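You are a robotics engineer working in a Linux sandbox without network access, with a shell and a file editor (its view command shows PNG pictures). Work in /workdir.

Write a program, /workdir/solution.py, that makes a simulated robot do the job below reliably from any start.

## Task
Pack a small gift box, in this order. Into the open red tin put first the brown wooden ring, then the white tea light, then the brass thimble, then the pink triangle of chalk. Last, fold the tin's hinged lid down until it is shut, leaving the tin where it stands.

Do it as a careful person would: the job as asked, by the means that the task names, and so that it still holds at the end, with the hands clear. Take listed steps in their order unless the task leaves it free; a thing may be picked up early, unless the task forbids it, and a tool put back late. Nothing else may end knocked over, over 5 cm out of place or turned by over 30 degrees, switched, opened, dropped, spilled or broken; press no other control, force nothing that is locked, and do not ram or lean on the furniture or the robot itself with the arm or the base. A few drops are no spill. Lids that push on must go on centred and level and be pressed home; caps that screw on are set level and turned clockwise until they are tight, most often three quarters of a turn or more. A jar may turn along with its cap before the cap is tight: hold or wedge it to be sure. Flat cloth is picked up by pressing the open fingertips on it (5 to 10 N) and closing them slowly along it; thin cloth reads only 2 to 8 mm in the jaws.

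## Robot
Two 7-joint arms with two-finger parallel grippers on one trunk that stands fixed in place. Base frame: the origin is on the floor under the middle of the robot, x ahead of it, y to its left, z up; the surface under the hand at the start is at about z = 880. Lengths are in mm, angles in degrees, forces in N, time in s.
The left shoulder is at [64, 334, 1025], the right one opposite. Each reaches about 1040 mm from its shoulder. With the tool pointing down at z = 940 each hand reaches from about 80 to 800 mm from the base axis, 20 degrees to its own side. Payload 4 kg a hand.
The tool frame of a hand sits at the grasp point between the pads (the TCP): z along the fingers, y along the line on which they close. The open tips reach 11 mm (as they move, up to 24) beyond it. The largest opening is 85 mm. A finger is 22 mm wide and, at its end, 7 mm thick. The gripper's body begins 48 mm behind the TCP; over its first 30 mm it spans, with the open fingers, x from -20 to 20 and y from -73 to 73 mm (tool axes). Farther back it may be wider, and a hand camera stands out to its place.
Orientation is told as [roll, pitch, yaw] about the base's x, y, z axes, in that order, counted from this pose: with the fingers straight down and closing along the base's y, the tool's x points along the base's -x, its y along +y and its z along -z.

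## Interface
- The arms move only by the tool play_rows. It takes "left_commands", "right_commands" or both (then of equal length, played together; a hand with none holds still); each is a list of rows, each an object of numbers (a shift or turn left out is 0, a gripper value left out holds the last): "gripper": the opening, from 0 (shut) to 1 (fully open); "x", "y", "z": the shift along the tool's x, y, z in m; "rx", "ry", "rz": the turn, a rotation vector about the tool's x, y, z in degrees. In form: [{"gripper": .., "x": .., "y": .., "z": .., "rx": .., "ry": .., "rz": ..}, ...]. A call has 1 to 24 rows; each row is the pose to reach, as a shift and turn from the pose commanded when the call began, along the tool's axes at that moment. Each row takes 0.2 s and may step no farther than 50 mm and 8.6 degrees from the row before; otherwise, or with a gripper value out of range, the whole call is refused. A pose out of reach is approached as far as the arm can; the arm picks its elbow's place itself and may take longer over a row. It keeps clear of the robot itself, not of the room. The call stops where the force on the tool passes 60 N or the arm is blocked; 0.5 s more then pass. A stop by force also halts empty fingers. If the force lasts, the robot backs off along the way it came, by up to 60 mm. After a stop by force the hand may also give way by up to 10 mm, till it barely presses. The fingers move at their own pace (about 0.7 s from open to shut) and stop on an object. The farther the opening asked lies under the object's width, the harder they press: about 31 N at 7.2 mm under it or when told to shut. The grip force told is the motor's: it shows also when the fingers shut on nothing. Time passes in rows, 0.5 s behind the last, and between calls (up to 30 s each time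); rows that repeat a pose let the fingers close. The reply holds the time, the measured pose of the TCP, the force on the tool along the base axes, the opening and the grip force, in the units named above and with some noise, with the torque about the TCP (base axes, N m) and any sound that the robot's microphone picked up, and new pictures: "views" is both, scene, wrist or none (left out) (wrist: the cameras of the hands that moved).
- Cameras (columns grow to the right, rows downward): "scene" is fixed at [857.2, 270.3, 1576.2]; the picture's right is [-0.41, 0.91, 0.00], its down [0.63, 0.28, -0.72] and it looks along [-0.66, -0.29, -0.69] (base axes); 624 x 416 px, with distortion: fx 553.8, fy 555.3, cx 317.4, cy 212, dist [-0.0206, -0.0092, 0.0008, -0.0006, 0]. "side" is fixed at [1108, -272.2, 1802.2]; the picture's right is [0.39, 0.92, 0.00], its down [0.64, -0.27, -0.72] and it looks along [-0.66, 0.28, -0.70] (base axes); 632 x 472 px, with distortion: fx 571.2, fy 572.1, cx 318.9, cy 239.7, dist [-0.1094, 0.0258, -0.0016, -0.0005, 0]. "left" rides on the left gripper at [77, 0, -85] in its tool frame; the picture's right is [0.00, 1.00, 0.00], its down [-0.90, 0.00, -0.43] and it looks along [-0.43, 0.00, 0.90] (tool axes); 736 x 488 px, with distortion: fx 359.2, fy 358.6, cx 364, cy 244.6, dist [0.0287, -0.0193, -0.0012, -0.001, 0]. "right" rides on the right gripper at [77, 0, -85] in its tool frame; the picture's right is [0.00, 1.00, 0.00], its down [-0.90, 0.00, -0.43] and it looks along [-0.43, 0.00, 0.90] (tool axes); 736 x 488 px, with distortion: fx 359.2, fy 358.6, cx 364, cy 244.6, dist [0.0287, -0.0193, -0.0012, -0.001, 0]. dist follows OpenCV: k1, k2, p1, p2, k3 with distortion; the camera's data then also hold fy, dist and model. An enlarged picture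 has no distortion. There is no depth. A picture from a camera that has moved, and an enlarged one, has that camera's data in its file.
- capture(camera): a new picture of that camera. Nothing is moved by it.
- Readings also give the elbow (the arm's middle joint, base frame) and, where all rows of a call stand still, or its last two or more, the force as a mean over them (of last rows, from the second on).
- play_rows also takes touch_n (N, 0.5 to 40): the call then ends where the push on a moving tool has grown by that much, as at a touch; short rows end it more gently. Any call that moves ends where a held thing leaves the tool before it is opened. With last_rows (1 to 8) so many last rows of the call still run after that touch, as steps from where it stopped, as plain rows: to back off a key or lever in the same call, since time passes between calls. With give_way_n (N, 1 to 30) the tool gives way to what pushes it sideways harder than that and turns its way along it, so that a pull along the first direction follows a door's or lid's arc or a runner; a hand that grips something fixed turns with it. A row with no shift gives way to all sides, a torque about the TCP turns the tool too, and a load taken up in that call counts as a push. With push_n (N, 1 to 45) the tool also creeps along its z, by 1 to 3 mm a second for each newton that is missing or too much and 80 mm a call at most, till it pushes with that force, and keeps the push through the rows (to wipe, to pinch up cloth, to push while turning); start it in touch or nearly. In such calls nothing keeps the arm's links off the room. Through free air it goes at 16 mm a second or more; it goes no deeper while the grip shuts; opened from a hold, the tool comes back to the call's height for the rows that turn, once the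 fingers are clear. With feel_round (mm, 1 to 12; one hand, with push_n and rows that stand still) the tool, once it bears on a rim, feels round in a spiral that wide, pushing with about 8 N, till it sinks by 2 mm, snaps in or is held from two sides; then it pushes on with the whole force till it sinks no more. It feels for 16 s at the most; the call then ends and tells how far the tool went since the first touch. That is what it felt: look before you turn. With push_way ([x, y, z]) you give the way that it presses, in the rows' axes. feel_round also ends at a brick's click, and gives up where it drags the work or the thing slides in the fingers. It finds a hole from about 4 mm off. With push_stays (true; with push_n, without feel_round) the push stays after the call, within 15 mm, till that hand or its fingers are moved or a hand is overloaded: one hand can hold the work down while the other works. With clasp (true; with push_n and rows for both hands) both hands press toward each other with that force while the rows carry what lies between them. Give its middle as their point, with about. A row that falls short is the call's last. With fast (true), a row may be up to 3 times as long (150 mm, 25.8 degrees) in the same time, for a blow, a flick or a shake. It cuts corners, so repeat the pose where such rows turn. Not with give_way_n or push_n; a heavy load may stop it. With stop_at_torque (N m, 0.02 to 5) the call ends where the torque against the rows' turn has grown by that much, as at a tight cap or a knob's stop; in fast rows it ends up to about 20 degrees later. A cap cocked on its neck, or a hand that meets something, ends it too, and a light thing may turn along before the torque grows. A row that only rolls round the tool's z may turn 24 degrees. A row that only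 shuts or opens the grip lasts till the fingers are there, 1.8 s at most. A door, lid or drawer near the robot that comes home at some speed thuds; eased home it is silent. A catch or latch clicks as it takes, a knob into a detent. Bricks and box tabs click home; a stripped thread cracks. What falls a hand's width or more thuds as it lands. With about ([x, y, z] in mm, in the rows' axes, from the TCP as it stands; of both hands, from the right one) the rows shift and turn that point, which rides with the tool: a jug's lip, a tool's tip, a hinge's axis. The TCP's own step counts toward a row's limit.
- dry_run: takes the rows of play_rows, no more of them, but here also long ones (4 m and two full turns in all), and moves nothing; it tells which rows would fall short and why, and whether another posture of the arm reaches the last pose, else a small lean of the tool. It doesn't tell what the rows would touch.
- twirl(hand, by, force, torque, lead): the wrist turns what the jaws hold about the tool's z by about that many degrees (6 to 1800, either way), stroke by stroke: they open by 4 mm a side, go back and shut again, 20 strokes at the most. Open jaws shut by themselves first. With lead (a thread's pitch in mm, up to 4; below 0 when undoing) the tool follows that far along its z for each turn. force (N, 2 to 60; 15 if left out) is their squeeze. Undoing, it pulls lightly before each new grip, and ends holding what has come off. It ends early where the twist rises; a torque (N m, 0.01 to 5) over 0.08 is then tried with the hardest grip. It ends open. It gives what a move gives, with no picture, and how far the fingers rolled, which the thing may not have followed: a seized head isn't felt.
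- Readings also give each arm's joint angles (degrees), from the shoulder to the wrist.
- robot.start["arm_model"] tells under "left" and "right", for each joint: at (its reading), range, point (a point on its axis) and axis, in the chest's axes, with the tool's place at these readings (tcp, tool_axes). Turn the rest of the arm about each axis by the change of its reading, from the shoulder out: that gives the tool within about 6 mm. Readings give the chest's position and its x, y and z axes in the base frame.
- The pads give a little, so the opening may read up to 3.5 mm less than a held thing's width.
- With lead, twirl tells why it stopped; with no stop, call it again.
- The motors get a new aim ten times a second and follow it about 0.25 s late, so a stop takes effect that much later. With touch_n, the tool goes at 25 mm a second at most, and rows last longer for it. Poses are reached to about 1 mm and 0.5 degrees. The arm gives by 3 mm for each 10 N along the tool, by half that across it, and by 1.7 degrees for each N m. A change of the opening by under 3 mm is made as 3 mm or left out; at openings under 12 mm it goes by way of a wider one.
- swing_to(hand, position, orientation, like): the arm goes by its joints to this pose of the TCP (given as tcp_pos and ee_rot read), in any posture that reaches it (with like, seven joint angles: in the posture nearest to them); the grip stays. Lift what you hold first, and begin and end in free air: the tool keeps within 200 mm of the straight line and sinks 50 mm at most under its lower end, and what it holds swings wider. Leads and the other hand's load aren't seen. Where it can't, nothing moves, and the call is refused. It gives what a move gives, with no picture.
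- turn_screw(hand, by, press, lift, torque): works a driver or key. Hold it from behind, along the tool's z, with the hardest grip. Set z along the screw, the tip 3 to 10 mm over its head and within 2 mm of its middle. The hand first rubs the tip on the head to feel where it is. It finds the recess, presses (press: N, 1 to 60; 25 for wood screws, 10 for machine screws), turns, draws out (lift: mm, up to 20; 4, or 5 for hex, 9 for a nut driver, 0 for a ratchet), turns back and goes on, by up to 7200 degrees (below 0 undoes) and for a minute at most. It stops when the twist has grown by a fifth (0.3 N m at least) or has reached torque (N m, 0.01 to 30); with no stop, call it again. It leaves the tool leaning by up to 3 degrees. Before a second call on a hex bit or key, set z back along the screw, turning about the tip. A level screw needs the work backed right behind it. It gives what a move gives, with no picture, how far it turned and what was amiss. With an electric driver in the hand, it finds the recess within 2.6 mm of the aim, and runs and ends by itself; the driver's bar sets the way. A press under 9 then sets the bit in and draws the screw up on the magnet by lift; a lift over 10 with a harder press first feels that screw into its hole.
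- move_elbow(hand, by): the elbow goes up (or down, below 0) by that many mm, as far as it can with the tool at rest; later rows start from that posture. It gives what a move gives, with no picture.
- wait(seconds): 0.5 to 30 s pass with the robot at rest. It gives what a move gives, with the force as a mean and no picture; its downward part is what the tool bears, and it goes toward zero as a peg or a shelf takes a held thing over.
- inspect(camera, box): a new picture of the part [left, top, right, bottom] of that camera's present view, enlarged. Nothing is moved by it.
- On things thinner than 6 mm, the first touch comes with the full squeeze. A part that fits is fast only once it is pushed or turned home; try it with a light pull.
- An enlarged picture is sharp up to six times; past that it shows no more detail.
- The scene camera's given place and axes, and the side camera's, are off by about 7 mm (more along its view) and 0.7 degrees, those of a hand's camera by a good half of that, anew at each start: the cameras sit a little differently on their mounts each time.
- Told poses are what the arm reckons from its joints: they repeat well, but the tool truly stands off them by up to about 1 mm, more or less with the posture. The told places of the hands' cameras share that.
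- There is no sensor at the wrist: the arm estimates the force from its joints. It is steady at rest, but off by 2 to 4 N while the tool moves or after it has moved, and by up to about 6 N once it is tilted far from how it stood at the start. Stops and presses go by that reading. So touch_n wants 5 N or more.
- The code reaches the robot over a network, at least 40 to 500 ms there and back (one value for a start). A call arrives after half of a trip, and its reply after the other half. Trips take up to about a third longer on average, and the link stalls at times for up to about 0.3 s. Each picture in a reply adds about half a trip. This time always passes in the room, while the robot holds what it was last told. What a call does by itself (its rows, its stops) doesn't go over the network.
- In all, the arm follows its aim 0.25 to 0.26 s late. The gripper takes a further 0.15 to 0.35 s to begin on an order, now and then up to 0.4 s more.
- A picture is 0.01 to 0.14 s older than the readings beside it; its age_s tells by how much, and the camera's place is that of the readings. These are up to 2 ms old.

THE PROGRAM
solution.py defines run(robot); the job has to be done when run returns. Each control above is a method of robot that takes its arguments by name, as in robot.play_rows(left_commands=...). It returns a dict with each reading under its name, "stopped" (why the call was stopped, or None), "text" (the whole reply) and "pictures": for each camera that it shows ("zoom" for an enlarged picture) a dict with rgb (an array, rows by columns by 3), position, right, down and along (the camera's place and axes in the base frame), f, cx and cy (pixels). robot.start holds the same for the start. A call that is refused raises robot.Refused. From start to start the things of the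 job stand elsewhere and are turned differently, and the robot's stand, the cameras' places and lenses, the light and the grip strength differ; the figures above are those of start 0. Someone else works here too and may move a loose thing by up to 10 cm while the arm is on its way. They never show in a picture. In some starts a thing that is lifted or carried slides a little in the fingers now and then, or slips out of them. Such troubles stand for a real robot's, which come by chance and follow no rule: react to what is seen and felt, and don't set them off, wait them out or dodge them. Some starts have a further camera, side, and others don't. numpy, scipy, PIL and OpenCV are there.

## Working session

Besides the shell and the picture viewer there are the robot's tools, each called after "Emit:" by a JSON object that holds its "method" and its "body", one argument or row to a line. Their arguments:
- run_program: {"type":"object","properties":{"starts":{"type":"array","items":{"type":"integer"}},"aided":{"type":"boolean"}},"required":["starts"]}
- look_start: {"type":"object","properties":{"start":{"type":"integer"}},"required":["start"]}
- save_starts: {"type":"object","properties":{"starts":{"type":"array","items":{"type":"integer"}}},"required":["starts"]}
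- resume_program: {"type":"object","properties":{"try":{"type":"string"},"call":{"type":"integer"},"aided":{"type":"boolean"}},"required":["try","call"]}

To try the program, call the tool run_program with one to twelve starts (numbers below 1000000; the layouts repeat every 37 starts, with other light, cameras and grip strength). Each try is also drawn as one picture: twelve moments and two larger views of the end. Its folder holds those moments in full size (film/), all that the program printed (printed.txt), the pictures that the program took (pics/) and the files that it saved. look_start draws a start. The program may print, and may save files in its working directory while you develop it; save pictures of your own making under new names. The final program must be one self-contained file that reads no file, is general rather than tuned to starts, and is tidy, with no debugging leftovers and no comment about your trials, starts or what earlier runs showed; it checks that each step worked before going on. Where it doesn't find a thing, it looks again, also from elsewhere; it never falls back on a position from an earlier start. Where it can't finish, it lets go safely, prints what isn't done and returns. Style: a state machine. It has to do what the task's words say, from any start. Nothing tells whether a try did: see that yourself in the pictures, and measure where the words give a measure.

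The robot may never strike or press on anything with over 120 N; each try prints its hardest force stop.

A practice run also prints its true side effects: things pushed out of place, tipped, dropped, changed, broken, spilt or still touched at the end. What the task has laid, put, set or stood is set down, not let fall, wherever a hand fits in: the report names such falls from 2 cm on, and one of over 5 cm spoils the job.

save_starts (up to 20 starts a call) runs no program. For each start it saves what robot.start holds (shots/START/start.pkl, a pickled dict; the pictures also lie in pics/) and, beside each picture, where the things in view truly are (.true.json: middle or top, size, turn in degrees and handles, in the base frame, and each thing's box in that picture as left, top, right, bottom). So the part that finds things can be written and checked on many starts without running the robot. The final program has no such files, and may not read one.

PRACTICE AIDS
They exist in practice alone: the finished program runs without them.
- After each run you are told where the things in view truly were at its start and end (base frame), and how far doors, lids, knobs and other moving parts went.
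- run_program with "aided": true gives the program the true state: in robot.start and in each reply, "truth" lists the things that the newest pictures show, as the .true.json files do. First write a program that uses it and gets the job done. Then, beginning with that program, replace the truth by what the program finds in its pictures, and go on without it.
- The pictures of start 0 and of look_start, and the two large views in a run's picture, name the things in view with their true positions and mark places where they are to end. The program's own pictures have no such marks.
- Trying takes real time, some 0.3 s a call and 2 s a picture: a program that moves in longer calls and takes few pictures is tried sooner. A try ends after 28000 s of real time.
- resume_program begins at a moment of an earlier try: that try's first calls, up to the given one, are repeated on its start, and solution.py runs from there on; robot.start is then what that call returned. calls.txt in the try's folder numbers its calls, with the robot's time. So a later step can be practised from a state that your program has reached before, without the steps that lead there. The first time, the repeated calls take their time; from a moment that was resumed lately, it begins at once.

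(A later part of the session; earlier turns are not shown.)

Emit:
{"method": "run_program", "body": {
  "starts": [91305,245152,725932,877039,781298,971422,333077,133934,796812,649296,790367,463522]
}}

```text
start 91305: the program ran to its end; ended at 255 s after 135 calls; force stops 0; side effects: none; picture: runs/030_start91305/film.png
truly, at the start (base frame, mm): cedar ring middle [312.0, -39.0, 885.0], turned -131.0 degrees; red hinged tin top [500.0, -50.0, 884.0], turned -90.0 degrees; tea light middle [519.0, 149.0, 887.0], turned 162.0 degrees; thimble middle [435.0, 52.0, 890.0], turned -62.0 degrees; tailors chalk middle [313.0, 167.0, 883.0], turned 110.0 degrees; red hinged tin lid middle [551.0, -50.0, 988.0], turned to 92.0 degrees (shut 0.0, open 105.0); red hinged tin middle [500.0, -50.0, 910.0], turned -90.0 degrees; striped tea towel middle [499.0, -360.0, 881.0], its own corners [[719.0, -496.0, 881.0], [691.0, -196.0, 881.0], [289.0, -230.0, 881.0], [318.0, -530.0, 881.0]], 100% lying open
truly, at the end (base frame, mm): cedar ring middle [484.0, -11.0, 889.0], turned 71.0 degrees; tea light middle [517.0, -69.0, 891.0], turned 77.0 degrees; thimble middle [529.0, -20.0, 894.0], turned -130.0 degrees; tailors chalk middle [485.0, -75.0, 887.0], turned 1.0 degrees; red hinged tin lid middle [499.0, -49.0, 943.0], turned to -0.0 degrees (shut 0.0, open 105.0); ironing press plug middle [305.0, -610.0, 928.0], turned 90.0 degrees; striped tea towel middle [499.0, -360.0, 881.0], its own corners [[719.0, -496.0, 881.0], [691.0, -196.0, 881.0], [289.0, -230.0, 881.0], [318.0, -530.0, 881.0]], 100% lying open
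truly, parts that move: red hinged tin lid turns from 0 (shut) to 105 (open) degrees: 92 at the start, -0 to 92 on the way, -0 at the end
All four things are in the tin, and its lid is shut.

start 245152: the program ran to its end; ended at 291 s after 161 calls; force stops 0; side effects: none; picture: runs/030_start245152/film.png
truly, at the start (base frame, mm): cedar ring middle [359.0, 33.0, 885.0], turned 77.0 degrees; red hinged tin top [550.0, -50.0, 884.0], turned -90.0 degrees; tea light middle [579.0, 61.0, 887.0], turned -83.0 degrees; thimble middle [364.0, -177.0, 890.0], turned -65.0 degrees; tailors chalk middle [517.0, 178.0, 883.0], turned -101.0 degrees; red hinged tin lid middle [601.0, -50.0, 988.0], turned to 92.0 degrees (shut 0.0, open 105.0); red hinged tin middle [550.0, -50.0, 910.0], turned -90.0 degrees; striped tea towel middle [549.0, -360.0, 881.0], its own corners [[769.0, -496.0, 881.0], [741.0, -196.0, 881.0], [339.0, -230.0, 881.0], [368.0, -530.0, 881.0]], 100% lying open
truly, at the end (base frame, mm): cedar ring middle [532.0, -13.0, 889.0], turned -151.0 degrees; tea light middle [567.0, -70.0, 891.0], turned 46.0 degrees; thimble middle [576.0, -21.0, 894.0], turned -135.0 degrees; tailors chalk middle [539.0, -85.0, 887.0], turned -119.0 degrees; red hinged tin lid middle [549.0, -50.0, 943.0], turned to -0.0 degrees (shut 0.0, open 105.0); ironing press plug middle [355.0, -610.0, 928.0], turned 90.0 degrees
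truly, parts that move: red hinged tin lid turns from 0 (shut) to 105 (open) degrees: 92 at the start, -0 to 92 on the way, -0 at the end
GRASP: the thing slipped out of the fingers
All four things are in the tin, and its lid is shut.

start 725932: the program ran to its end; ended at 283 s after 151 calls; force stops 0; side effects: none; picture: runs/030_start725932/film.png
truly, at the start (base frame, mm): cedar ring middle [255.0, -48.0, 885.0], turned 124.0 degrees; red hinged tin top [450.0, 0.0, 884.0], turned -90.0 degrees; tea light middle [433.0, -120.0, 887.0], turned 80.0 degrees; thimble middle [267.0, 172.0, 890.0], turned -25.0 degrees; tailors chalk middle [357.0, 186.0, 883.0], turned 135.0 degrees; red hinged tin lid middle [501.0, 0.0, 988.0], turned to 92.0 degrees (shut 0.0, open 105.0); red hinged tin middle [450.0, 0.0, 910.0], turned -90.0 degrees; striped tea towel middle [449.0, -310.0, 881.0], its own corners [[669.0, -446.0, 881.0], [641.0, -146.0, 881.0], [239.0, -180.0, 881.0], [268.0, -480.0, 881.0]], 100% lying open
truly, at the end (base frame, mm): cedar ring middle [435.0, 38.0, 889.0], turned -93.0 degrees; red hinged tin top [449.0, 0.0, 884.0], turned -91.0 degrees; tea light middle [465.0, -21.0, 891.0], turned 13.0 degrees; thimble middle [475.0, 26.0, 894.0], turned -155.0 degrees; tailors chalk middle [430.0, -29.0, 887.0], turned -1.0 degrees; red hinged tin lid middle [448.0, 0.0, 943.0], turned to -0.0 degrees (shut 0.0, open 105.0); ironing press plug middle [255.0, -560.0, 928.0], turned 90.0 degrees; striped tea towel middle [449.0, -310.0, 881.0], its own corners [[669.0, -446.0, 881.0], [641.0, -146.0, 881.0], [239.0, -180.0, 881.0], [268.0, -480.0, 881.0]], 100% lying open; ironing press cord middle [497.0, -550.0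, 895.0]
truly, parts that move: red hinged tin lid turns from 0 (shut) to 105 (open) degrees: 92 at the start, -0 to 92 on the way, -0 at the end
CARRY: the thing slipped out of the fingers
All four things are in the tin, and its lid is shut.

start 877039: the program ran to its end; ended at 240 s after 138 calls; force stops 0; side effects: none; picture: runs/030_start877039/film.png
truly, at the start (base frame, mm): cedar ring middle [264.0, -96.0, 885.0], turned 38.0 degrees; red hinged tin top [450.0, -50.0, 884.0], turned -90.0 degrees; tea light middle [412.0, 112.0, 887.0], turned 99.0 degrees; thimble middle [473.0, 45.0, 890.0], turned -119.0 degrees; tailors chalk middle [233.0, 79.0, 883.0], turned 110.0 degrees; red hinged tin lid middle [501.0, -50.0, 988.0], turned to 92.0 degrees (shut 0.0, open 105.0); red hinged tin middle [450.0, -50.0, 910.0], turned -90.0 degrees; striped tea towel middle [449.0, -360.0, 881.0], its own corners [[669.0, -496.0, 881.0], [641.0, -196.0, 881.0], [239.0, -230.0, 881.0], [268.0, -530.0, 881.0]], 100% lying open
truly, at the end (base frame, mm): cedar ring middle [434.0, -15.0, 889.0], turned -137.0 degrees; tea light middle [467.0, -71.0, 891.0], turned 14.0 degrees; thimble middle [477.0, -23.0, 894.0], turned -9.0 degrees; tailors chalk middle [435.0, -76.0, 887.0], turned 0.0 degrees; red hinged tin lid middle [449.0, -50.0, 943.0], turned to -0.0 degrees (shut 0.0, open 105.0); ironing press plug middle [255.0, -610.0, 928.0], turned 90.0 degrees; striped tea towel middle [449.0, -360.0, 881.0], its own corners [[669.0, -496.0, 881.0], [641.0, -196.0, 881.0], [239.0, -230.0, 881.0], [268.0, -530.0, 881.0]], 100% lying open; ironing press cord middle [497.0, -600.0, 895.0]
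truly, parts that move: red hinged tin lid turns from 0 (shut) to 105 (open) degrees: 92 at the start, -0 to 92 on the way, -0 at the end
All four things are in the tin, and its lid is shut.

start 781298: the program ran to its end; ended at 273 s after 139 calls; force stops 0; side effects: none; picture: runs/030_start781298/film.png
truly, at the start (base frame, mm): cedar ring middle [340.0, 84.0, 885.0], turned -150.0 degrees; red hinged tin top [500.0, 0.0, 884.0], turned -90.0 degrees; tea light middle [300.0, 208.0, 887.0], turned -121.0 degrees; thimble middle [494.0, 193.0, 890.0], turned -165.0 degrees; tailors chalk middle [613.0, 223.0, 883.0], turned -30.0 degrees; red hinged tin lid middle [551.0, 0.0, 988.0], turned to 92.0 degrees (shut 0.0, open 105.0); red hinged tin middle [500.0, 0.0, 910.0], turned -90.0 degrees; striped tea towel middle [500.0, -310.0, 881.0], its own corners [[720.0, -446.0, 881.0], [691.0, -146.0, 881.0], [289.0, -180.0, 881.0], [318.0, -480.0, 881.0]], 100% lying open
truly, at the end (base frame, mm): cedar ring middle [487.0, 36.0, 889.0], turned 112.0 degrees; tea light middle [516.0, -20.0, 891.0], turned 104.0 degrees; thimble middle [528.0, 28.0, 894.0], turned 135.0 degrees; tailors chalk middle [491.0, -35.0, 887.0], turned -119.0 degrees; red hinged tin lid middle [499.0, 0.0, 943.0], turned to -0.0 degrees (shut 0.0, open 105.0); ironing press plug middle [305.0, -560.0, 928.0], turned 90.0 degrees; striped tea towel middle [500.0, -310.0, 881.0], its own corners [[720.0, -446.0, 881.0], [691.0, -146.0, 881.0], [289.0, -180.0, 881.0], [318.0, -480.0, 881.0]], 100% lying open
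truly, parts that move: red hinged tin lid turns from 0 (shut) to 105 (open) degrees: 92 at the start, -0 to 92 on the way, -0 at the end
All four things are in the tin, and its lid is shut.

start 971422: the program ran to its end; ended at 299 s after 133 calls; force stops 0; side effects: none; picture: runs/030_start971422/film.png
truly, at the start (base frame, mm): cedar ring middle [333.0, -11.0, 885.0], turned 125.0 degrees; red hinged tin top [500.0, 0.0, 884.0], turned -90.0 degrees; tea light middle [406.0, 228.0, 887.0], turned -24.0 degrees; thimble middle [356.0, 89.0, 890.0], turned -48.0 degrees; tailors chalk middle [307.0, 138.0, 883.0], turned 169.0 degrees; red hinged tin lid middle [551.0, 0.0, 988.0], turned to 92.0 degrees (shut 0.0, open 105.0); red hinged tin middle [500.0, 0.0, 910.0], turned -90.0 degrees; striped tea towel middle [500.0, -310.0, 881.0], its own corners [[720.0, -446.0, 881.0], [691.0, -146.0, 881.0], [289.0, -180.0, 881.0], [318.0, -480.0, 881.0]], 100% lying open
truly, at the end (base frame, mm): cedar ring middle [488.0, 41.0, 889.0], turned -61.0 degrees; tea light middle [514.0, -17.0, 891.0], turned -114.0 degrees; thimble middle [527.0, 31.0, 894.0], turned -170.0 degrees; tailors chalk middle [479.0, 25.0, 897.0], turned 117.0 degrees; red hinged tin lid middle [499.0, 3.0, 943.0], turned to -0.0 degrees (shut 0.0, open 105.0); ironing press plug middle [305.0, -560.0, 928.0], turned 90.0 degrees; striped tea towel middle [500.0, -310.0, 881.0], its own corners [[720.0, -446.0, 881.0], [691.0, -146.0, 881.0], [289.0, -180.0, 881.0], [318.0, -480.0, 881.0]], 100% lying open
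truly, parts that move: red hinged tin lid turns from 0 (shut) to 105 (open) degrees: 92 at the start, -0 to 92 on the way, -0 at the end
All four things are in the tin, and its lid is shut.

start 333077: the program ran to its end; ended at 278 s after 133 calls; force stops 0; side effects: none; picture: runs/030_start333077/film.png
truly, at the start (base frame, mm): cedar ring middle [338.0, -142.0, 885.0], turned -119.0 degrees; red hinged tin top [550.0, -100.0, 884.0], turned -90.0 degrees; tea light middle [571.0, 106.0, 887.0], turned -122.0 degrees; thimble middle [335.0, -220.0, 890.0], turned 129.0 degrees; tailors chalk middle [356.0, 84.0, 883.0], turned 100.0 degrees; red hinged tin lid middle [601.0, -100.0, 988.0], turned to 92.0 degrees (shut 0.0, open 105.0); red hinged tin middle [550.0, -100.0, 910.0], turned -90.0 degrees
truly, at the end (base frame, mm): cedar ring middle [537.0, -60.0, 889.0], turned 60.0 degrees; red hinged tin top [550.0, -98.0, 884.0], turned -90.0 degrees; tea light middle [567.0, -118.0, 891.0], turned 146.0 degrees; thimble middle [578.0, -70.0, 894.0], turned 78.0 degrees; tailors chalk middle [532.0, -123.0, 887.0], turned -2.0 degrees; red hinged tin lid middle [549.0, -98.0, 943.0], turned to -0.0 degrees (shut 0.0, open 105.0); ironing press plug middle [355.0, -660.0, 928.0], turned 90.0 degrees
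truly, parts that move: red hinged tin lid turns from 0 (shut) to 105 (open) degrees: 92 at the start, -0 to 92 on the way, -0 at the end
All four things are in the tin, and its lid is shut.

start 133934: the program ran to its end; ended at 288 s after 131 calls; force stops 0; side effects: none; picture: runs/030_start133934/film.png
truly, at the start (base frame, mm): cedar ring middle [308.0, -76.0, 885.0], turned 13.0 degrees; red hinged tin top [500.0, -50.0, 884.0], turned -90.0 degrees; tea light middle [272.0, -150.0, 887.0], turned 103.0 degrees; thimble middle [505.0, 90.0, 890.0], turned 30.0 degrees; tailors chalk middle [344.0, 37.0, 883.0], turned -133.0 degrees; red hinged tin lid middle [551.0, -50.0, 988.0], turned to 92.0 degrees (shut 0.0, open 105.0); striped tea towel middle [500.0, -360.0, 881.0], its own corners [[720.0, -496.0, 881.0], [691.0, -196.0, 881.0], [289.0, -230.0, 881.0], [318.0, -530.0, 881.0]], 100% lying open; red hinged tin middle [500.0, -50.0, 910.0], turned -90.0 degrees; ironing press plug middle [305.0, -610.0, 928.0], turned 90.0 degrees
truly, at the end (base frame, mm): cedar ring middle [483.0, -12.0, 889.0], turned -144.0 degrees; red hinged tin top [500.0, -50.0, 884.0], turned -90.0 degrees; tea light middle [518.0, -70.0, 891.0], turned 15.0 degrees; thimble middle [528.0, -22.0, 894.0], turned -22.0 degrees; tailors chalk middle [478.0, -83.0, 887.0], turned 119.0 degrees; red hinged tin lid middle [499.0, -50.0, 943.0], turned to -0.0 degrees (shut 0.0, open 105.0); ironing press plug middle [305.0, -610.0, 928.0], turned 90.0 degrees; striped tea towel middle [500.0, -360.0, 881.0], its own corners [[720.0, -496.0, 881.0], [691.0, -196.0, 881.0], [289.0, -230.0, 881.0], [318.0, -530.0, 881.0]], 100% lying open
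truly, parts that move: red hinged tin lid turns from 0 (shut) to 105 (open) degrees: 92 at the start, -0 to 92 on the way, -0 at the end
All four things are in the tin, and its lid is shut.

start 796812: the program ran to its end; ended at 315 s after 173 calls; force stops 0; side effects: none; picture: runs/030_start796812/film.png
truly, at the start (base frame, mm): cedar ring middle [348.0, -60.0, 885.0], turned 103.0 degrees; red hinged tin top [450.0, -50.0, 884.0], turned -90.0 degrees; tea light middle [458.0, 143.0, 887.0], turned -118.0 degrees; thimble middle [284.0, 136.0, 890.0], turned 176.0 degrees; tailors chalk middle [385.0, 170.0, 883.0], turned 73.0 degrees; red hinged tin lid middle [501.0, -50.0, 988.0], turned to 92.0 degrees (shut 0.0, open 105.0); red hinged tin middle [450.0, -50.0, 910.0], turned -90.0 degrees; striped tea towel middle [450.0, -360.0, 881.0], its own corners [[670.0, -496.0, 881.0], [641.0, -196.0, 881.0], [239.0, -230.0, 881.0], [268.0, -530.0, 881.0]], 100% lying open
truly, at the end (base frame, mm): cedar ring middle [435.0, -14.0, 889.0], turned -95.0 degrees; red hinged tin top [450.0, -50.0, 884.0], turned -90.0 degrees; tea light middle [467.0, -70.0, 891.0], turned -106.0 degrees; thimble middle [477.0, -23.0, 894.0], turned 59.0 degrees; tailors chalk middle [433.0, -75.0, 887.0], turned 0.0 degrees; red hinged tin lid middle [449.0, -50.0, 943.0], turned to -0.0 degrees (shut 0.0, open 105.0); ironing press plug middle [255.0, -610.0, 928.0], turned 90.0 degrees; striped tea towel middle [450.0, -360.0, 881.0], its own corners [[670.0, -496.0, 881.0], [641.0, -196.0, 881.0], [239.0, -230.0, 881.0], [268.0, -530.0, 881.0]], 100% lying open; ironing press cord middle [497.0, -600.0, 895.0]
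truly, parts that move: red hinged tin lid turns from 0 (shut) to 105 (open) degrees: 92 at the start, -0 to 92 on the way, -0 at the end
GRASP: the thing slipped out of the fingers
CARRY: the thing slipped out of the fingers
All four things are in the tin, and its lid is shut.

start 649296: the program ran to its end; ended at 261 s after 134 calls; force stops 0; side effects: none; picture: runs/030_start649296/film.png
truly, at the start (base frame, mm): cedar ring middle [346.0, -109.0, 885.0], turned 164.0 degrees; red hinged tin top [550.0, 0.0, 884.0], turned -90.0 degrees; tea light middle [340.0, 88.0, 887.0], turned 4.0 degrees; thimble middle [356.0, 38.0, 890.0], turned -83.0 degrees; tailors chalk middle [676.0, 131.0, 883.0], turned -179.0 degrees; red hinged tin lid middle [601.0, 0.0, 988.0], turned to 92.0 degrees (shut 0.0, open 105.0); red hinged tin middle [550.0, 0.0, 910.0], turned -90.0 degrees; striped tea towel middle [549.0, -310.0, 881.0], its own corners [[769.0, -446.0, 881.0], [741.0, -146.0, 881.0], [339.0, -180.0, 881.0], [368.0, -480.0, 881.0]], 100% lying open
truly, at the end (base frame, mm): cedar ring middle [535.0, 39.0, 889.0], turned 61.0 degrees; red hinged tin top [550.0, 1.0, 884.0], turned -90.0 degrees; tea light middle [566.0, -20.0, 891.0], turned -106.0 degrees; thimble middle [578.0, 29.0, 894.0], turned 154.0 degrees; tailors chalk middle [532.0, -25.0, 887.0], turned 0.0 degrees; red hinged tin lid middle [549.0, 1.0, 943.0], turned to -0.0 degrees (shut 0.0, open 105.0); ironing press plug middle [355.0, -560.0, 928.0], turned 90.0 degrees
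truly, parts that move: red hinged tin lid turns from 0 (shut) to 105 (open) degrees: 92 at the start, -0 to 92 on the way, -0 at the end
All four things are in the tin, and its lid is shut.

start 790367: the program ran to its end; ended at 281 s after 137 calls; force stops 0; side effects: none; picture: runs/030_start790367/film.png
truly, at the start (base frame, mm): cedar ring middle [415.0, 66.0, 885.0], turned 152.0 degrees; red hinged tin top [550.0, -50.0, 884.0], turned -90.0 degrees; tea light middle [531.0, 56.0, 887.0], turned 51.0 degrees; thimble middle [449.0, -25.0, 890.0], turned -83.0 degrees; tailors chalk middle [442.0, 164.0, 883.0], turned 119.0 degrees; red hinged tin lid middle [601.0, -50.0, 988.0], turned to 92.0 degrees (shut 0.0, open 105.0); red hinged tin middle [550.0, -50.0, 910.0], turned -90.0 degrees; striped tea towel middle [549.0, -360.0, 881.0], its own corners [[769.0, -496.0, 881.0], [741.0, -196.0, 881.0], [339.0, -230.0, 881.0], [368.0, -530.0, 881.0]], 100% lying open
truly, at the end (base frame, mm): cedar ring middle [535.0, -12.0, 889.0], turned 29.0 degrees; tea light middle [566.0, -68.0, 891.0], turned 168.0 degrees; thimble middle [578.0, -21.0, 894.0], turned -153.0 degrees; tailors chalk middle [534.0, -76.0, 887.0], turned 0.0 degrees; red hinged tin lid middle [549.0, -50.0, 943.0], turned to -0.0 degrees (shut 0.0, open 105.0); ironing press plug middle [355.0, -610.0, 928.0], turned 90.0 degrees
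truly, parts that move: red hinged tin lid turns from 0 (shut) to 105 (open) degrees: 92 at the start, -0 to 92 on the way, -0 at the end
All four things are in the tin, and its lid is shut.

start 463522: the program ran to its end; ended at 265 s after 154 calls; force stops 0; side effects: none; picture: runs/030_start463522/film.png
truly, at the start (base frame, mm): cedar ring middle [341.0, 119.0, 885.0], turned -91.0 degrees; red hinged tin top [500.0, 0.0, 884.0], turned -90.0 degrees; tea light middle [274.0, -33.0, 887.0], turned 93.0 degrees; thimble middle [512.0, 134.0, 890.0], turned 66.0 degrees; tailors chalk middle [399.0, -72.0, 883.0], turned -40.0 degrees; red hinged tin lid middle [551.0, 0.0, 988.0], turned to 92.0 degrees (shut 0.0, open 105.0); red hinged tin middle [500.0, 0.0, 910.0], turned -90.0 degrees; striped tea towel middle [499.0, -310.0, 881.0], its own corners [[719.0, -446.0, 881.0], [691.0, -146.0, 881.0], [289.0, -180.0, 881.0], [318.0, -480.0, 881.0]], 100% lying open
truly, at the end (base frame, mm): cedar ring middle [484.0, 39.0, 889.0], turned 84.0 degrees; tea light middle [516.0, -19.0, 891.0], turned 3.0 degrees; thimble middle [527.0, 29.0, 894.0], turned 64.0 degrees; tailors chalk middle [490.0, -37.0, 887.0], turned -118.0 degrees; red hinged tin lid middle [499.0, 1.0, 943.0], turned to -0.0 degrees (shut 0.0, open 105.0); ironing press plug middle [305.0, -560.0, 928.0], turned 90.0 degrees; striped tea towel middle [499.0, -310.0, 881.0], its own corners [[719.0, -446.0, 881.0], [691.0, -146.0, 881.0], [289.0, -180.0, 881.0], [318.0, -480.0, 881.0]], 100% lying open
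truly, parts that move: red hinged tin lid turns from 0 (shut) to 105 (open) degrees: 92 at the start, -0 to 92 on the way, -0 at the end
CARRY: the thing slipped out of the fingers
All four things are in the tin, and its lid is shut.
```

```bash
cd /workdir/runs && for s in 245152 725932 796812 463522; do echo == $s; grep -n -i "left the tool\|thud" 030_start$s/calls.txt | cut -c1-260; done; sed -n 30,36p 030_start463522/calls.txt | cut -c1-260; ls 030_start463522
```

```text
== 245152
== 725932
== 796812
== 463522
30 51.5 s capture
31 53.2 s play_rows
32 53.3 s capture
33 54.9 s play_rows
34 55.0 s capture
35 58.2 s play_rows
36 59.9 s play_rows
calls.txt
film
film.png
pics
printed.txt
solution.py
```

View /workdir/runs/030_start796812/film.png

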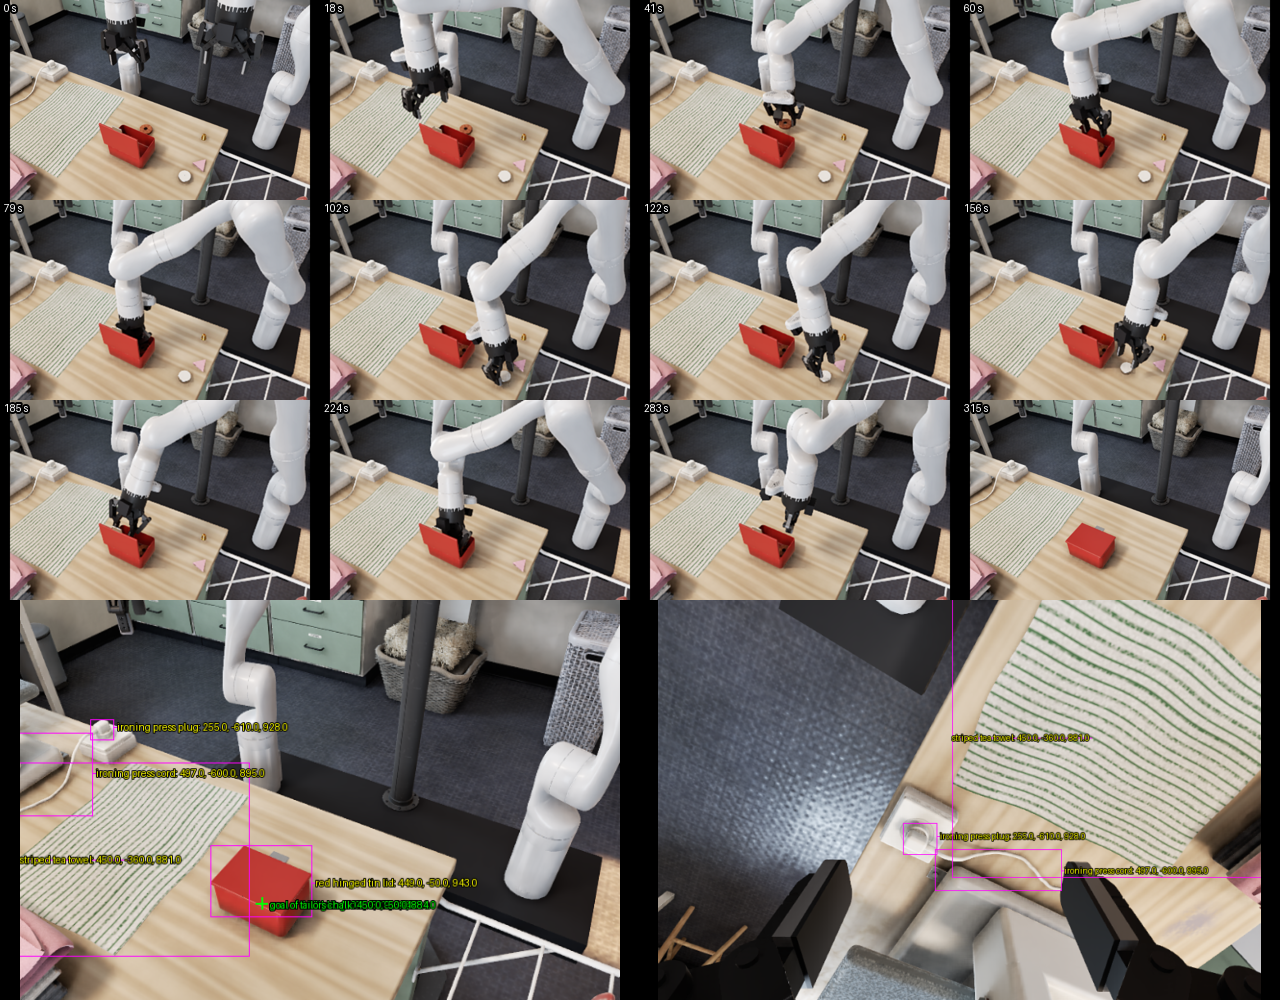

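Emit:
{"method": "run_program", "body": {
  "starts": [419626,710667,606397,972447,807816,958510,669255,784138,721667,361122,178768,455878]
}}

```text
start 419626: the program ran to its end; ended at 296 s after 138 calls; force stops 0; side effects: none; picture: runs/031_start419626/film.png
truly, at the start (base frame, mm): cedar ring middle [331.0, -32.0, 885.0], turned -59.0 degrees; red hinged tin top [500.0, -50.0, 884.0], turned -90.0 degrees; tea light middle [595.0, 17.0, 887.0], turned 30.0 degrees; thimble middle [450.0, 41.0, 890.0], turned -160.0 degrees; tailors chalk middle [371.0, 39.0, 883.0], turned -99.0 degrees; red hinged tin lid middle [551.0, -50.0, 988.0], turned to 92.0 degrees (shut 0.0, open 105.0); red hinged tin middle [500.0, -50.0, 910.0], turned -90.0 degrees; striped tea towel middle [500.0, -360.0, 881.0], its own corners [[720.0, -496.0, 881.0], [691.0, -196.0, 881.0], [289.0, -230.0, 881.0], [318.0, -530.0, 881.0]], 100% lying open
truly, at the end (base frame, mm): cedar ring middle [486.0, -16.0, 889.0], turned 160.0 degrees; tea light middle [518.0, -71.0, 891.0], turned 167.0 degrees; thimble middle [527.0, -21.0, 894.0], turned -61.0 degrees; tailors chalk middle [491.0, -89.0, 887.0], turned -118.0 degrees; red hinged tin lid middle [499.0, -50.0, 943.0], turned to -0.0 degrees (shut 0.0, open 105.0); ironing press plug middle [305.0, -610.0, 928.0], turned 90.0 degrees; striped tea towel middle [500.0, -360.0, 881.0], its own corners [[720.0, -496.0, 881.0], [691.0, -196.0, 881.0], [289.0, -230.0, 881.0], [318.0, -530.0, 881.0]], 100% lying open
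truly, parts that move: red hinged tin lid turns from 0 (shut) to 105 (open) degrees: 92 at the start, -0 to 92 on the way, -0 at the end
All four things are in the tin, and its lid is shut.

start 710667: the program ran to its end; ended at 239 s after 136 calls; force stops 0; side effects: none; picture: runs/031_start710667/film.png
truly, at the start (base frame, mm): cedar ring middle [422.0, -210.0, 885.0], turned -14.0 degrees; red hinged tin top [500.0, -100.0, 884.0], turned -90.0 degrees; tea light middle [345.0, 119.0, 887.0], turned -54.0 degrees; thimble middle [397.0, 17.0, 890.0], turned 24.0 degrees; tailors chalk middle [311.0, -76.0, 883.0], turned -115.0 degrees; red hinged tin lid middle [551.0, -100.0, 988.0], turned to 92.0 degrees (shut 0.0, open 105.0); red hinged tin middle [500.0, -100.0, 910.0], turned -90.0 degrees; striped tea towel middle [500.0, -410.0, 881.0], its own corners [[720.0, -546.0, 881.0], [691.0, -246.0, 881.0], [289.0, -280.0, 881.0], [318.0, -580.0, 881.0]], 100% lying open
truly, at the end (base frame, mm): cedar ring middle [482.0, -63.0, 889.0], turned -108.0 degrees; red hinged tin top [500.0, -100.0, 884.0], turned -90.0 degrees; tea light middle [520.0, -120.0, 891.0], turned -172.0 degrees; thimble middle [530.0, -71.0, 894.0], turned -77.0 degrees; tailors chalk middle [493.0, -136.0, 887.0], turned -116.0 degrees; red hinged tin lid middle [499.0, -100.0, 943.0], turned to -0.0 degrees (shut 0.0, open 105.0); ironing press plug middle [305.0, -660.0, 928.0], turned 90.0 degrees; striped tea towel middle [500.0, -410.0, 881.0], its own corners [[720.0, -546.0, 881.0], [691.0, -246.0, 881.0], [289.0, -280.0, 881.0], [318.0, -580.0, 881.0]], 100% lying open
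truly, parts that move: red hinged tin lid turns from 0 (shut) to 105 (open) degrees: 92 at the start, -0 to 92 on the way, -0 at the end
All four things are in the tin, and its lid is shut.

start 606397: the program ran to its end; ended at 243 s after 139 calls; force stops 0; side effects: none; picture: runs/031_start606397/film.png
truly, at the start (base frame, mm): cedar ring middle [383.0, 89.0, 885.0], turned -57.0 degrees; red hinged tin top [450.0, -50.0, 884.0], turned -90.0 degrees; tea light middle [272.0, -127.0, 887.0], turned 44.0 degrees; thimble middle [337.0, -146.0, 890.0], turned 108.0 degrees; tailors chalk middle [308.0, 137.0, 883.0], turned -51.0 degrees; red hinged tin lid middle [501.0, -50.0, 988.0], turned to 92.0 degrees (shut 0.0, open 105.0); red hinged tin middle [450.0, -50.0, 910.0], turned -90.0 degrees; striped tea towel middle [450.0, -360.0, 881.0], its own corners [[670.0, -496.0, 881.0], [641.0, -196.0, 881.0], [239.0, -230.0, 881.0], [268.0, -530.0, 881.0]], 100% lying open; folded hand towel middle [788.0, -327.0, 966.0], its own corners [[709.0, -438.0, 985.0], [685.0, -427.0, 978.0], [881.0, -430.0, 963.0], [863.0, -435.0, 971.0]], 19% lying open; folded hand towel middle [787.0, -322.0, 932.0], turned 90.0 degrees
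truly, at the end (base frame, mm): cedar ring middle [435.0, -11.0, 889.0], turned 165.0 degrees; red hinged tin top [450.0, -49.0, 884.0], turned -90.0 degrees; tea light middle [465.0, -69.0, 891.0], turned -56.0 degrees; thimble middle [477.0, -21.0, 894.0], turned -23.0 degrees; tailors chalk middle [440.0, -88.0, 887.0], turned -118.0 degrees; red hinged tin lid middle [449.0, -49.0, 943.0], turned to -0.0 degrees (shut 0.0, open 105.0); ironing press plug middle [255.0, -610.0, 928.0], turned 90.0 degrees; striped tea towel middle [450.0, -360.0, 881.0], its own corners [[670.0, -496.0, 881.0], [641.0, -196.0, 881.0], [239.0, -230.0, 881.0], [268.0, -530.0, 881.0]], 100% lying open; ironing press cord middle [497.0, -600.0, 895.0]
truly, parts that move: red hinged tin lid turns from 0 (shut) to 105 (open) degrees: 92 at the start, -0 to 92 on the way, -0 at the end
All four things are in the tin, and its lid is shut.

start 972447: the program ran to its end; ended at 245 s after 131 calls; force stops 0; side effects: none; picture: runs/031_start972447/film.png
truly, at the start (base frame, mm): cedar ring middle [308.0, -5.0, 885.0], turned -152.0 degrees; red hinged tin top [500.0, -50.0, 884.0], turned -90.0 degrees; tea light middle [271.0, 125.0, 887.0], turned 92.0 degrees; thimble middle [384.0, -142.0, 890.0], turned 23.0 degrees; tailors chalk middle [608.0, 173.0, 883.0], turned -141.0 degrees; red hinged tin lid middle [551.0, -50.0, 988.0], turned to 92.0 degrees (shut 0.0, open 105.0); red hinged tin middle [500.0, -50.0, 910.0], turned -90.0 degrees; striped tea towel middle [499.0, -360.0, 881.0], its own corners [[719.0, -496.0, 881.0], [691.0, -196.0, 881.0], [289.0, -230.0, 881.0], [318.0, -530.0, 881.0]], 100% lying open
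truly, at the end (base frame, mm): cedar ring middle [487.0, -11.0, 889.0], turned 26.0 degrees; red hinged tin top [500.0, -49.0, 884.0], turned -90.0 degrees; tea light middle [515.0, -69.0, 891.0], turned -45.0 degrees; thimble middle [528.0, -21.0, 894.0], turned -67.0 degrees; tailors chalk middle [476.0, -84.0, 887.0], turned 118.0 degrees; red hinged tin lid middle [499.0, -49.0, 943.0], turned to -0.0 degrees (shut 0.0, open 105.0); ironing press plug middle [305.0, -610.0, 928.0], turned 90.0 degrees; striped tea towel middle [499.0, -360.0, 881.0], its own corners [[719.0, -496.0, 881.0], [691.0, -196.0, 881.0], [289.0, -230.0, 881.0], [318.0, -530.0, 881.0]], 100% lying open
truly, parts that move: red hinged tin lid turns from 0 (shut) to 105 (open) degrees: 92 at the start, -0 to 92 on the way, -0 at the end
All four things are in the tin, and its lid is shut.

start 807816: the program ran to its end; ended at 375 s after 190 calls; force stops 0; side effects: none; picture: runs/031_start807816/film.png
truly, at the start (base frame, mm): cedar ring middle [398.0, 124.0, 885.0], turned -119.0 degrees; red hinged tin top [500.0, 0.0, 884.0], turned -90.0 degrees; tea light middle [342.0, -3.0, 887.0], turned -147.0 degrees; thimble middle [341.0, 133.0, 890.0], turned -62.0 degrees; tailors chalk middle [597.0, 121.0, 883.0], turned 94.0 degrees; red hinged tin lid middle [551.0, 0.0, 988.0], turned to 92.0 degrees (shut 0.0, open 105.0); red hinged tin middle [500.0, 0.0, 910.0], turned -90.0 degrees; striped tea towel middle [500.0, -310.0, 881.0], its own corners [[720.0, -446.0, 881.0], [691.0, -146.0, 881.0], [289.0, -180.0, 881.0], [318.0, -480.0, 881.0]], 100% lying open
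truly, at the end (base frame, mm): cedar ring middle [485.0, 35.0, 889.0], turned 110.0 degrees; tea light middle [515.0, -20.0, 891.0], turned 73.0 degrees; thimble middle [527.0, 28.0, 894.0], turned 170.0 degrees; tailors chalk middle [490.0, -40.0, 887.0], turned -118.0 degrees; red hinged tin lid middle [499.0, -1.0, 943.0], turned to -0.0 degrees (shut 0.0, open 105.0); ironing press plug middle [305.0, -560.0, 928.0], turned 90.0 degrees; striped tea towel middle [500.0, -310.0, 881.0], its own corners [[720.0, -446.0, 881.0], [691.0, -146.0, 881.0], [289.0, -180.0, 881.0], [318.0, -480.0, 881.0]], 100% lying open
truly, parts that move: red hinged tin lid turns from 0 (shut) to 105 (open) degrees: 92 at the start, -0 to 92 on the way, -0 at the end
GRASP: the thing slipped out of the fingers
CARRY: the thing slipped out of the fingers
GRASP: the thing slipped out of the fingers
All four things are in the tin, and its lid is shut.

start 958510: the program ran to its end; ended at 256 s after 134 calls; force stops 0; side effects: none; picture: runs/031_start958510/film.png
truly, at the start (base frame, mm): cedar ring middle [335.0, 17.0, 885.0], turned 56.0 degrees; red hinged tin top [550.0, -50.0, 884.0], turned -90.0 degrees; tea light middle [420.0, 43.0, 887.0], turned 132.0 degrees; thimble middle [363.0, 137.0, 890.0], turned 138.0 degrees; tailors chalk middle [684.0, 100.0, 883.0], turned -87.0 degrees; red hinged tin lid middle [601.0, -50.0, 988.0], turned to 92.0 degrees (shut 0.0, open 105.0); red hinged tin middle [550.0, -50.0, 910.0], turned -90.0 degrees; striped tea towel middle [549.0, -360.0, 881.0], its own corners [[769.0, -496.0, 881.0], [741.0, -196.0, 881.0], [339.0, -230.0, 881.0], [368.0, -530.0, 881.0]], 100% lying open
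truly, at the end (base frame, mm): cedar ring middle [534.0, -15.0, 889.0], turned -103.0 degrees; tea light middle [566.0, -70.0, 891.0], turned 2.0 degrees; thimble middle [577.0, -23.0, 894.0], turned 8.0 degrees; tailors chalk middle [539.0, -88.0, 887.0], turned -119.0 degrees; red hinged tin lid middle [549.0, -50.0, 943.0], turned to -0.0 degrees (shut 0.0, open 105.0); ironing press plug middle [355.0, -610.0, 928.0], turned 90.0 degrees
truly, parts that move: red hinged tin lid turns from 0 (shut) to 105 (open) degrees: 92 at the start, -0 to 92 on the way, -0 at the end
All four things are in the tin, and its lid is shut.

start 669255: the program ran to its end; ended at 256 s after 132 calls; force stops 0; side effects: none; picture: runs/031_start669255/film.png
truly, at the start (base frame, mm): cedar ring middle [352.0, -40.0, 885.0], turned -73.0 degrees; red hinged tin top [450.0, 0.0, 884.0], turned -90.0 degrees; tea light middle [514.0, 153.0, 887.0], turned -138.0 degrees; thimble middle [417.0, 159.0, 890.0], turned -103.0 degrees; tailors chalk middle [267.0, -75.0, 883.0], turned 144.0 degrees; red hinged tin lid middle [501.0, 0.0, 988.0], turned to 92.0 degrees (shut 0.0, open 105.0); red hinged tin middle [450.0, 0.0, 910.0], turned -90.0 degrees; striped tea towel middle [449.0, -310.0, 881.0], its own corners [[669.0, -446.0, 881.0], [641.0, -146.0, 881.0], [239.0, -180.0, 881.0], [268.0, -480.0, 881.0]], 100% lying open
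truly, at the end (base frame, mm): cedar ring middle [437.0, 34.0, 889.0], turned 133.0 degrees; red hinged tin top [450.0, 0.0, 884.0], turned -90.0 degrees; tea light middle [465.0, -20.0, 891.0], turned -163.0 degrees; thimble middle [477.0, 26.0, 894.0], turned -173.0 degrees; tailors chalk middle [426.0, -38.0, 887.0], turned 119.0 degrees; red hinged tin lid middle [449.0, 0.0, 943.0], turned to -0.0 degrees (shut 0.0, open 105.0); ironing press plug middle [255.0, -560.0, 928.0], turned 90.0 degrees; striped tea towel middle [449.0, -310.0, 881.0], its own corners [[669.0, -446.0, 881.0], [641.0, -146.0, 881.0], [239.0, -180.0, 881.0], [268.0, -480.0, 881.0]], 100% lying open; ironing press cord middle [497.0, -550.0, 895.0]
truly, parts that move: red hinged tin lid turns from 0 (shut) to 105 (open) degrees: 92 at the start, -0 to 92 on the way, -0 at the end
All four things are in the tin, and its lid is shut.

start 784138: the program ran to its end; ended at 250 s after 137 calls; force stops 0; side effects: none; picture: runs/031_start784138/film.png
truly, at the start (base frame, mm): cedar ring middle [232.0, 110.0, 885.0], turned -176.0 degrees; red hinged tin top [450.0, 0.0, 884.0], turned -90.0 degrees; tea light middle [481.0, 180.0, 887.0], turned -35.0 degrees; thimble middle [371.0, 74.0, 890.0], turned 30.0 degrees; tailors chalk middle [561.0, 213.0, 883.0], turned -61.0 degrees; red hinged tin lid middle [501.0, 0.0, 988.0], turned to 92.0 degrees (shut 0.0, open 105.0); red hinged tin middle [450.0, 0.0, 910.0], turned -90.0 degrees; striped tea towel middle [450.0, -310.0, 881.0], its own corners [[670.0, -446.0, 881.0], [641.0, -146.0, 881.0], [239.0, -180.0, 881.0], [268.0, -480.0, 881.0]], 100% lying open
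truly, at the end (base frame, mm): cedar ring middle [435.0, 40.0, 889.0], turned 58.0 degrees; red hinged tin top [450.0, 2.0, 884.0], turned -90.0 degrees; tea light middle [467.0, -18.0, 891.0], turned -158.0 degrees; thimble middle [477.0, 30.0, 894.0], turned -1.0 degrees; tailors chalk middle [439.0, -32.0, 887.0], turned -119.0 degrees; red hinged tin lid middle [449.0, 2.0, 943.0], turned to -0.0 degrees (shut 0.0, open 105.0); ironing press plug middle [255.0, -560.0, 928.0], turned 90.0 degrees; striped tea towel middle [450.0, -310.0, 881.0], its own corners [[670.0, -446.0, 881.0], [641.0, -146.0, 881.0], [239.0, -180.0, 881.0], [268.0, -480.0, 881.0]], 100% lying open; ironing press cord middle [497.0, -550.0, 895.0]
truly, parts that move: red hinged tin lid turns from 0 (shut) to 105 (open) degrees: 92 at the start, -0 to 92 on the way, -0 at the end
All four things are in the tin, and its lid is shut.

start 721667: the program ran to its end; ended at 227 s after 130 calls; force stops 0; side effects: none; picture: runs/031_start721667/film.png
truly, at the start (base frame, mm): cedar ring middle [346.0, -130.0, 885.0], turned 158.0 degrees; red hinged tin top [450.0, -50.0, 884.0], turned -90.0 degrees; tea light middle [502.0, 135.0, 887.0], turned -140.0 degrees; thimble middle [357.0, 151.0, 890.0], turned 36.0 degrees; tailors chalk middle [429.0, 155.0, 883.0], turned 73.0 degrees; red hinged tin lid middle [501.0, -50.0, 988.0], turned to 92.0 degrees (shut 0.0, open 105.0); red hinged tin middle [450.0, -50.0, 910.0], turned -90.0 degrees; striped tea towel middle [450.0, -360.0, 881.0], its own corners [[670.0, -496.0, 881.0], [641.0, -196.0, 881.0], [239.0, -230.0, 881.0], [268.0, -530.0, 881.0]], 100% lying open
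truly, at the end (base frame, mm): cedar ring middle [435.0, -12.0, 889.0], turned -22.0 degrees; red hinged tin top [450.0, -50.0, 884.0], turned -90.0 degrees; tea light middle [465.0, -70.0, 891.0], turned 166.0 degrees; thimble middle [478.0, -21.0, 894.0], turned -97.0 degrees; tailors chalk middle [437.0, -60.0, 887.0], turned 21.0 degrees; red hinged tin lid middle [449.0, -50.0, 943.0], turned to -0.0 degrees (shut 0.0, open 105.0); ironing press plug middle [255.0, -610.0, 928.0], turned 90.0 degrees; striped tea towel middle [450.0, -360.0, 881.0], its own corners [[670.0, -496.0, 881.0], [641.0, -196.0, 881.0], [239.0, -230.0, 881.0], [268.0, -530.0, 881.0]], 100% lying open; ironing press cord middle [497.0, -600.0, 895.0]
truly, parts that move: red hinged tin lid turns from 0 (shut) to 105 (open) degrees: 92 at the start, -0 to 92 on the way, -0 at the end
CARRY: the thing slipped out of the fingers
All four things are in the tin, and its lid is shut.

start 361122: the program ran to its end; ended at 294 s after 198 calls; force stops 0; side effects: none; picture: runs/031_start361122/film.png
truly, at the start (base frame, mm): cedar ring middle [452.0, -114.0, 885.0], turned -105.0 degrees; red hinged tin top [500.0, 0.0, 884.0], turned -90.0 degrees; tea light middle [350.0, 38.0, 887.0], turned 58.0 degrees; thimble middle [366.0, -120.0, 890.0], turned -16.0 degrees; tailors chalk middle [385.0, 205.0, 883.0], turned -136.0 degrees; red hinged tin lid middle [551.0, 0.0, 988.0], turned to 92.0 degrees (shut 0.0, open 105.0); striped tea towel middle [500.0, -310.0, 881.0], its own corners [[720.0, -446.0, 881.0], [691.0, -146.0, 881.0], [289.0, -180.0, 881.0], [318.0, -480.0, 881.0]], 100% lying open; red hinged tin middle [500.0, 0.0, 910.0], turned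 -90.0 degrees; ironing press plug middle [305.0, -560.0, 928.0], turned 90.0 degrees
truly, at the end (base frame, mm): cedar ring middle [485.0, 39.0, 889.0], turned 143.0 degrees; red hinged tin top [500.0, 1.0, 884.0], turned -90.0 degrees; tea light middle [515.0, -19.0, 891.0], turned -39.0 degrees; thimble middle [471.0, -27.0, 892.0], turned 153.0 degrees; tailors chalk middle [385.0, 205.0, 883.0], turned -136.0 degrees; red hinged tin lid middle [551.0, 1.0, 988.0], turned to 92.0 degrees (shut 0.0, open 105.0); ironing press plug middle [305.0, -560.0, 928.0], turned 90.0 degrees; striped tea towel middle [500.0, -310.0, 881.0], its own corners [[720.0, -446.0, 881.0], [691.0, -146.0, 881.0], [289.0, -180.0, 881.0], [318.0, -480.0, 881.0]], 100% lying open
truly, parts that move: red hinged tin lid turns from 0 (shut) to 105 (open) degrees: 92 at the start, 92 to 92 on the way, 92 at the end
CARRY: the thing slipped out of the fingers
CHECK_PACKED: the brass thimble is not seen in the tin
CHECK_PACKED: the brass thimble is not seen in the tin
CHECK_PACKED: the brass thimble is not seen in the tin
CHECK_PACKED: the brass thimble is not seen in the tin
CHECK_PACKED: the brass thimble is not seen in the tin
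CHECK_PACKED: the brass thimble is not seen in the tin
CHECK_PACKED: the brass thimble is not seen in the tin
CHECK_PACKED: the brass thimble is not seen in the tin
Not done: the brass thimble is not in the tin.
Not done: the pink chalk is not in the tin.
Not done: the lid is not shut.

start 178768: the program ran to its end; ended at 278 s after 131 calls; force stops 0; side effects: none; picture: runs/031_start178768/film.png
truly, at the start (base frame, mm): cedar ring middle [422.0, -62.0, 885.0], turned -55.0 degrees; red hinged tin top [550.0, -50.0, 884.0], turned -90.0 degrees; tea light middle [526.0, 95.0, 887.0], turned -101.0 degrees; thimble middle [480.0, 106.0, 890.0], turned 2.0 degrees; tailors chalk middle [456.0, 157.0, 883.0], turned -145.0 degrees; red hinged tin lid middle [601.0, -50.0, 988.0], turned to 92.0 degrees (shut 0.0, open 105.0); red hinged tin middle [550.0, -50.0, 910.0], turned -90.0 degrees; striped tea towel middle [549.0, -360.0, 881.0], its own corners [[769.0, -496.0, 881.0], [741.0, -196.0, 881.0], [339.0, -230.0, 881.0], [368.0, -530.0, 881.0]], 100% lying open
truly, at the end (base frame, mm): cedar ring middle [537.0, -10.0, 889.0], turned 142.0 degrees; red hinged tin top [550.0, -48.0, 884.0], turned -90.0 degrees; tea light middle [565.0, -69.0, 891.0], turned -123.0 degrees; thimble middle [578.0, -20.0, 894.0], turned -87.0 degrees; tailors chalk middle [527.0, -86.0, 887.0], turned 118.0 degrees; red hinged tin lid middle [549.0, -48.0, 943.0], turned to -0.0 degrees (shut 0.0, open 105.0); ironing press plug middle [355.0, -610.0, 928.0], turned 90.0 degrees
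truly, parts that move: red hinged tin lid turns from 0 (shut) to 105 (open) degrees: 92 at the start, -0 to 92 on the way, -0 at the end
All four things are in the tin, and its lid is shut.

start 455878: the program ran to its end; ended at 287 s after 135 calls; force stops 0; side effects: none; picture: runs/031_start455878/film.png
truly, at the start (base frame, mm): cedar ring middle [237.0, -154.0, 885.0], turned -141.0 degrees; red hinged tin top [450.0, -50.0, 884.0], turned -90.0 degrees; tea light middle [552.0, -46.0, 887.0], turned 120.0 degrees; thimble middle [335.0, -153.0, 890.0], turned 105.0 degrees; tailors chalk middle [364.0, 39.0, 883.0], turned 157.0 degrees; red hinged tin lid middle [501.0, -50.0, 988.0], turned to 92.0 degrees (shut 0.0, open 105.0); red hinged tin middle [450.0, -50.0, 910.0], turned -90.0 degrees; striped tea towel middle [449.0, -360.0, 881.0], its own corners [[669.0, -496.0, 881.0], [641.0, -196.0, 881.0], [239.0, -230.0, 881.0], [268.0, -530.0, 881.0]], 100% lying open; folded hand towel middle [788.0, -327.0, 966.0], its own corners [[709.0, -438.0, 985.0], [685.0, -428.0, 978.0], [881.0, -431.0, 963.0], [863.0, -435.0, 971.0]], 19% lying open
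truly, at the end (base frame, mm): cedar ring middle [436.0, -12.0, 889.0], turned 41.0 degrees; tea light middle [468.0, -71.0, 891.0], turned -76.0 degrees; thimble middle [478.0, -22.0, 894.0], turned -27.0 degrees; tailors chalk middle [439.0, -84.0, 887.0], turned -120.0 degrees; red hinged tin lid middle [449.0, -50.0, 943.0], turned to -0.0 degrees (shut 0.0, open 105.0); ironing press plug middle [255.0, -610.0, 928.0], turned 90.0 degrees; striped tea towel middle [449.0, -360.0, 881.0], its own corners [[669.0, -496.0, 881.0], [641.0, -196.0, 881.0], [239.0, -230.0, 881.0], [268.0, -530.0, 881.0]], 100% lying open; ironing press cord middle [497.0, -600.0, 895.0]
truly, parts that move: red hinged tin lid turns from 0 (shut) to 105 (open) degrees: 92 at the start, -0 to 92 on the way, -0 at the end
All four things are in the tin, and its lid is shut.
```

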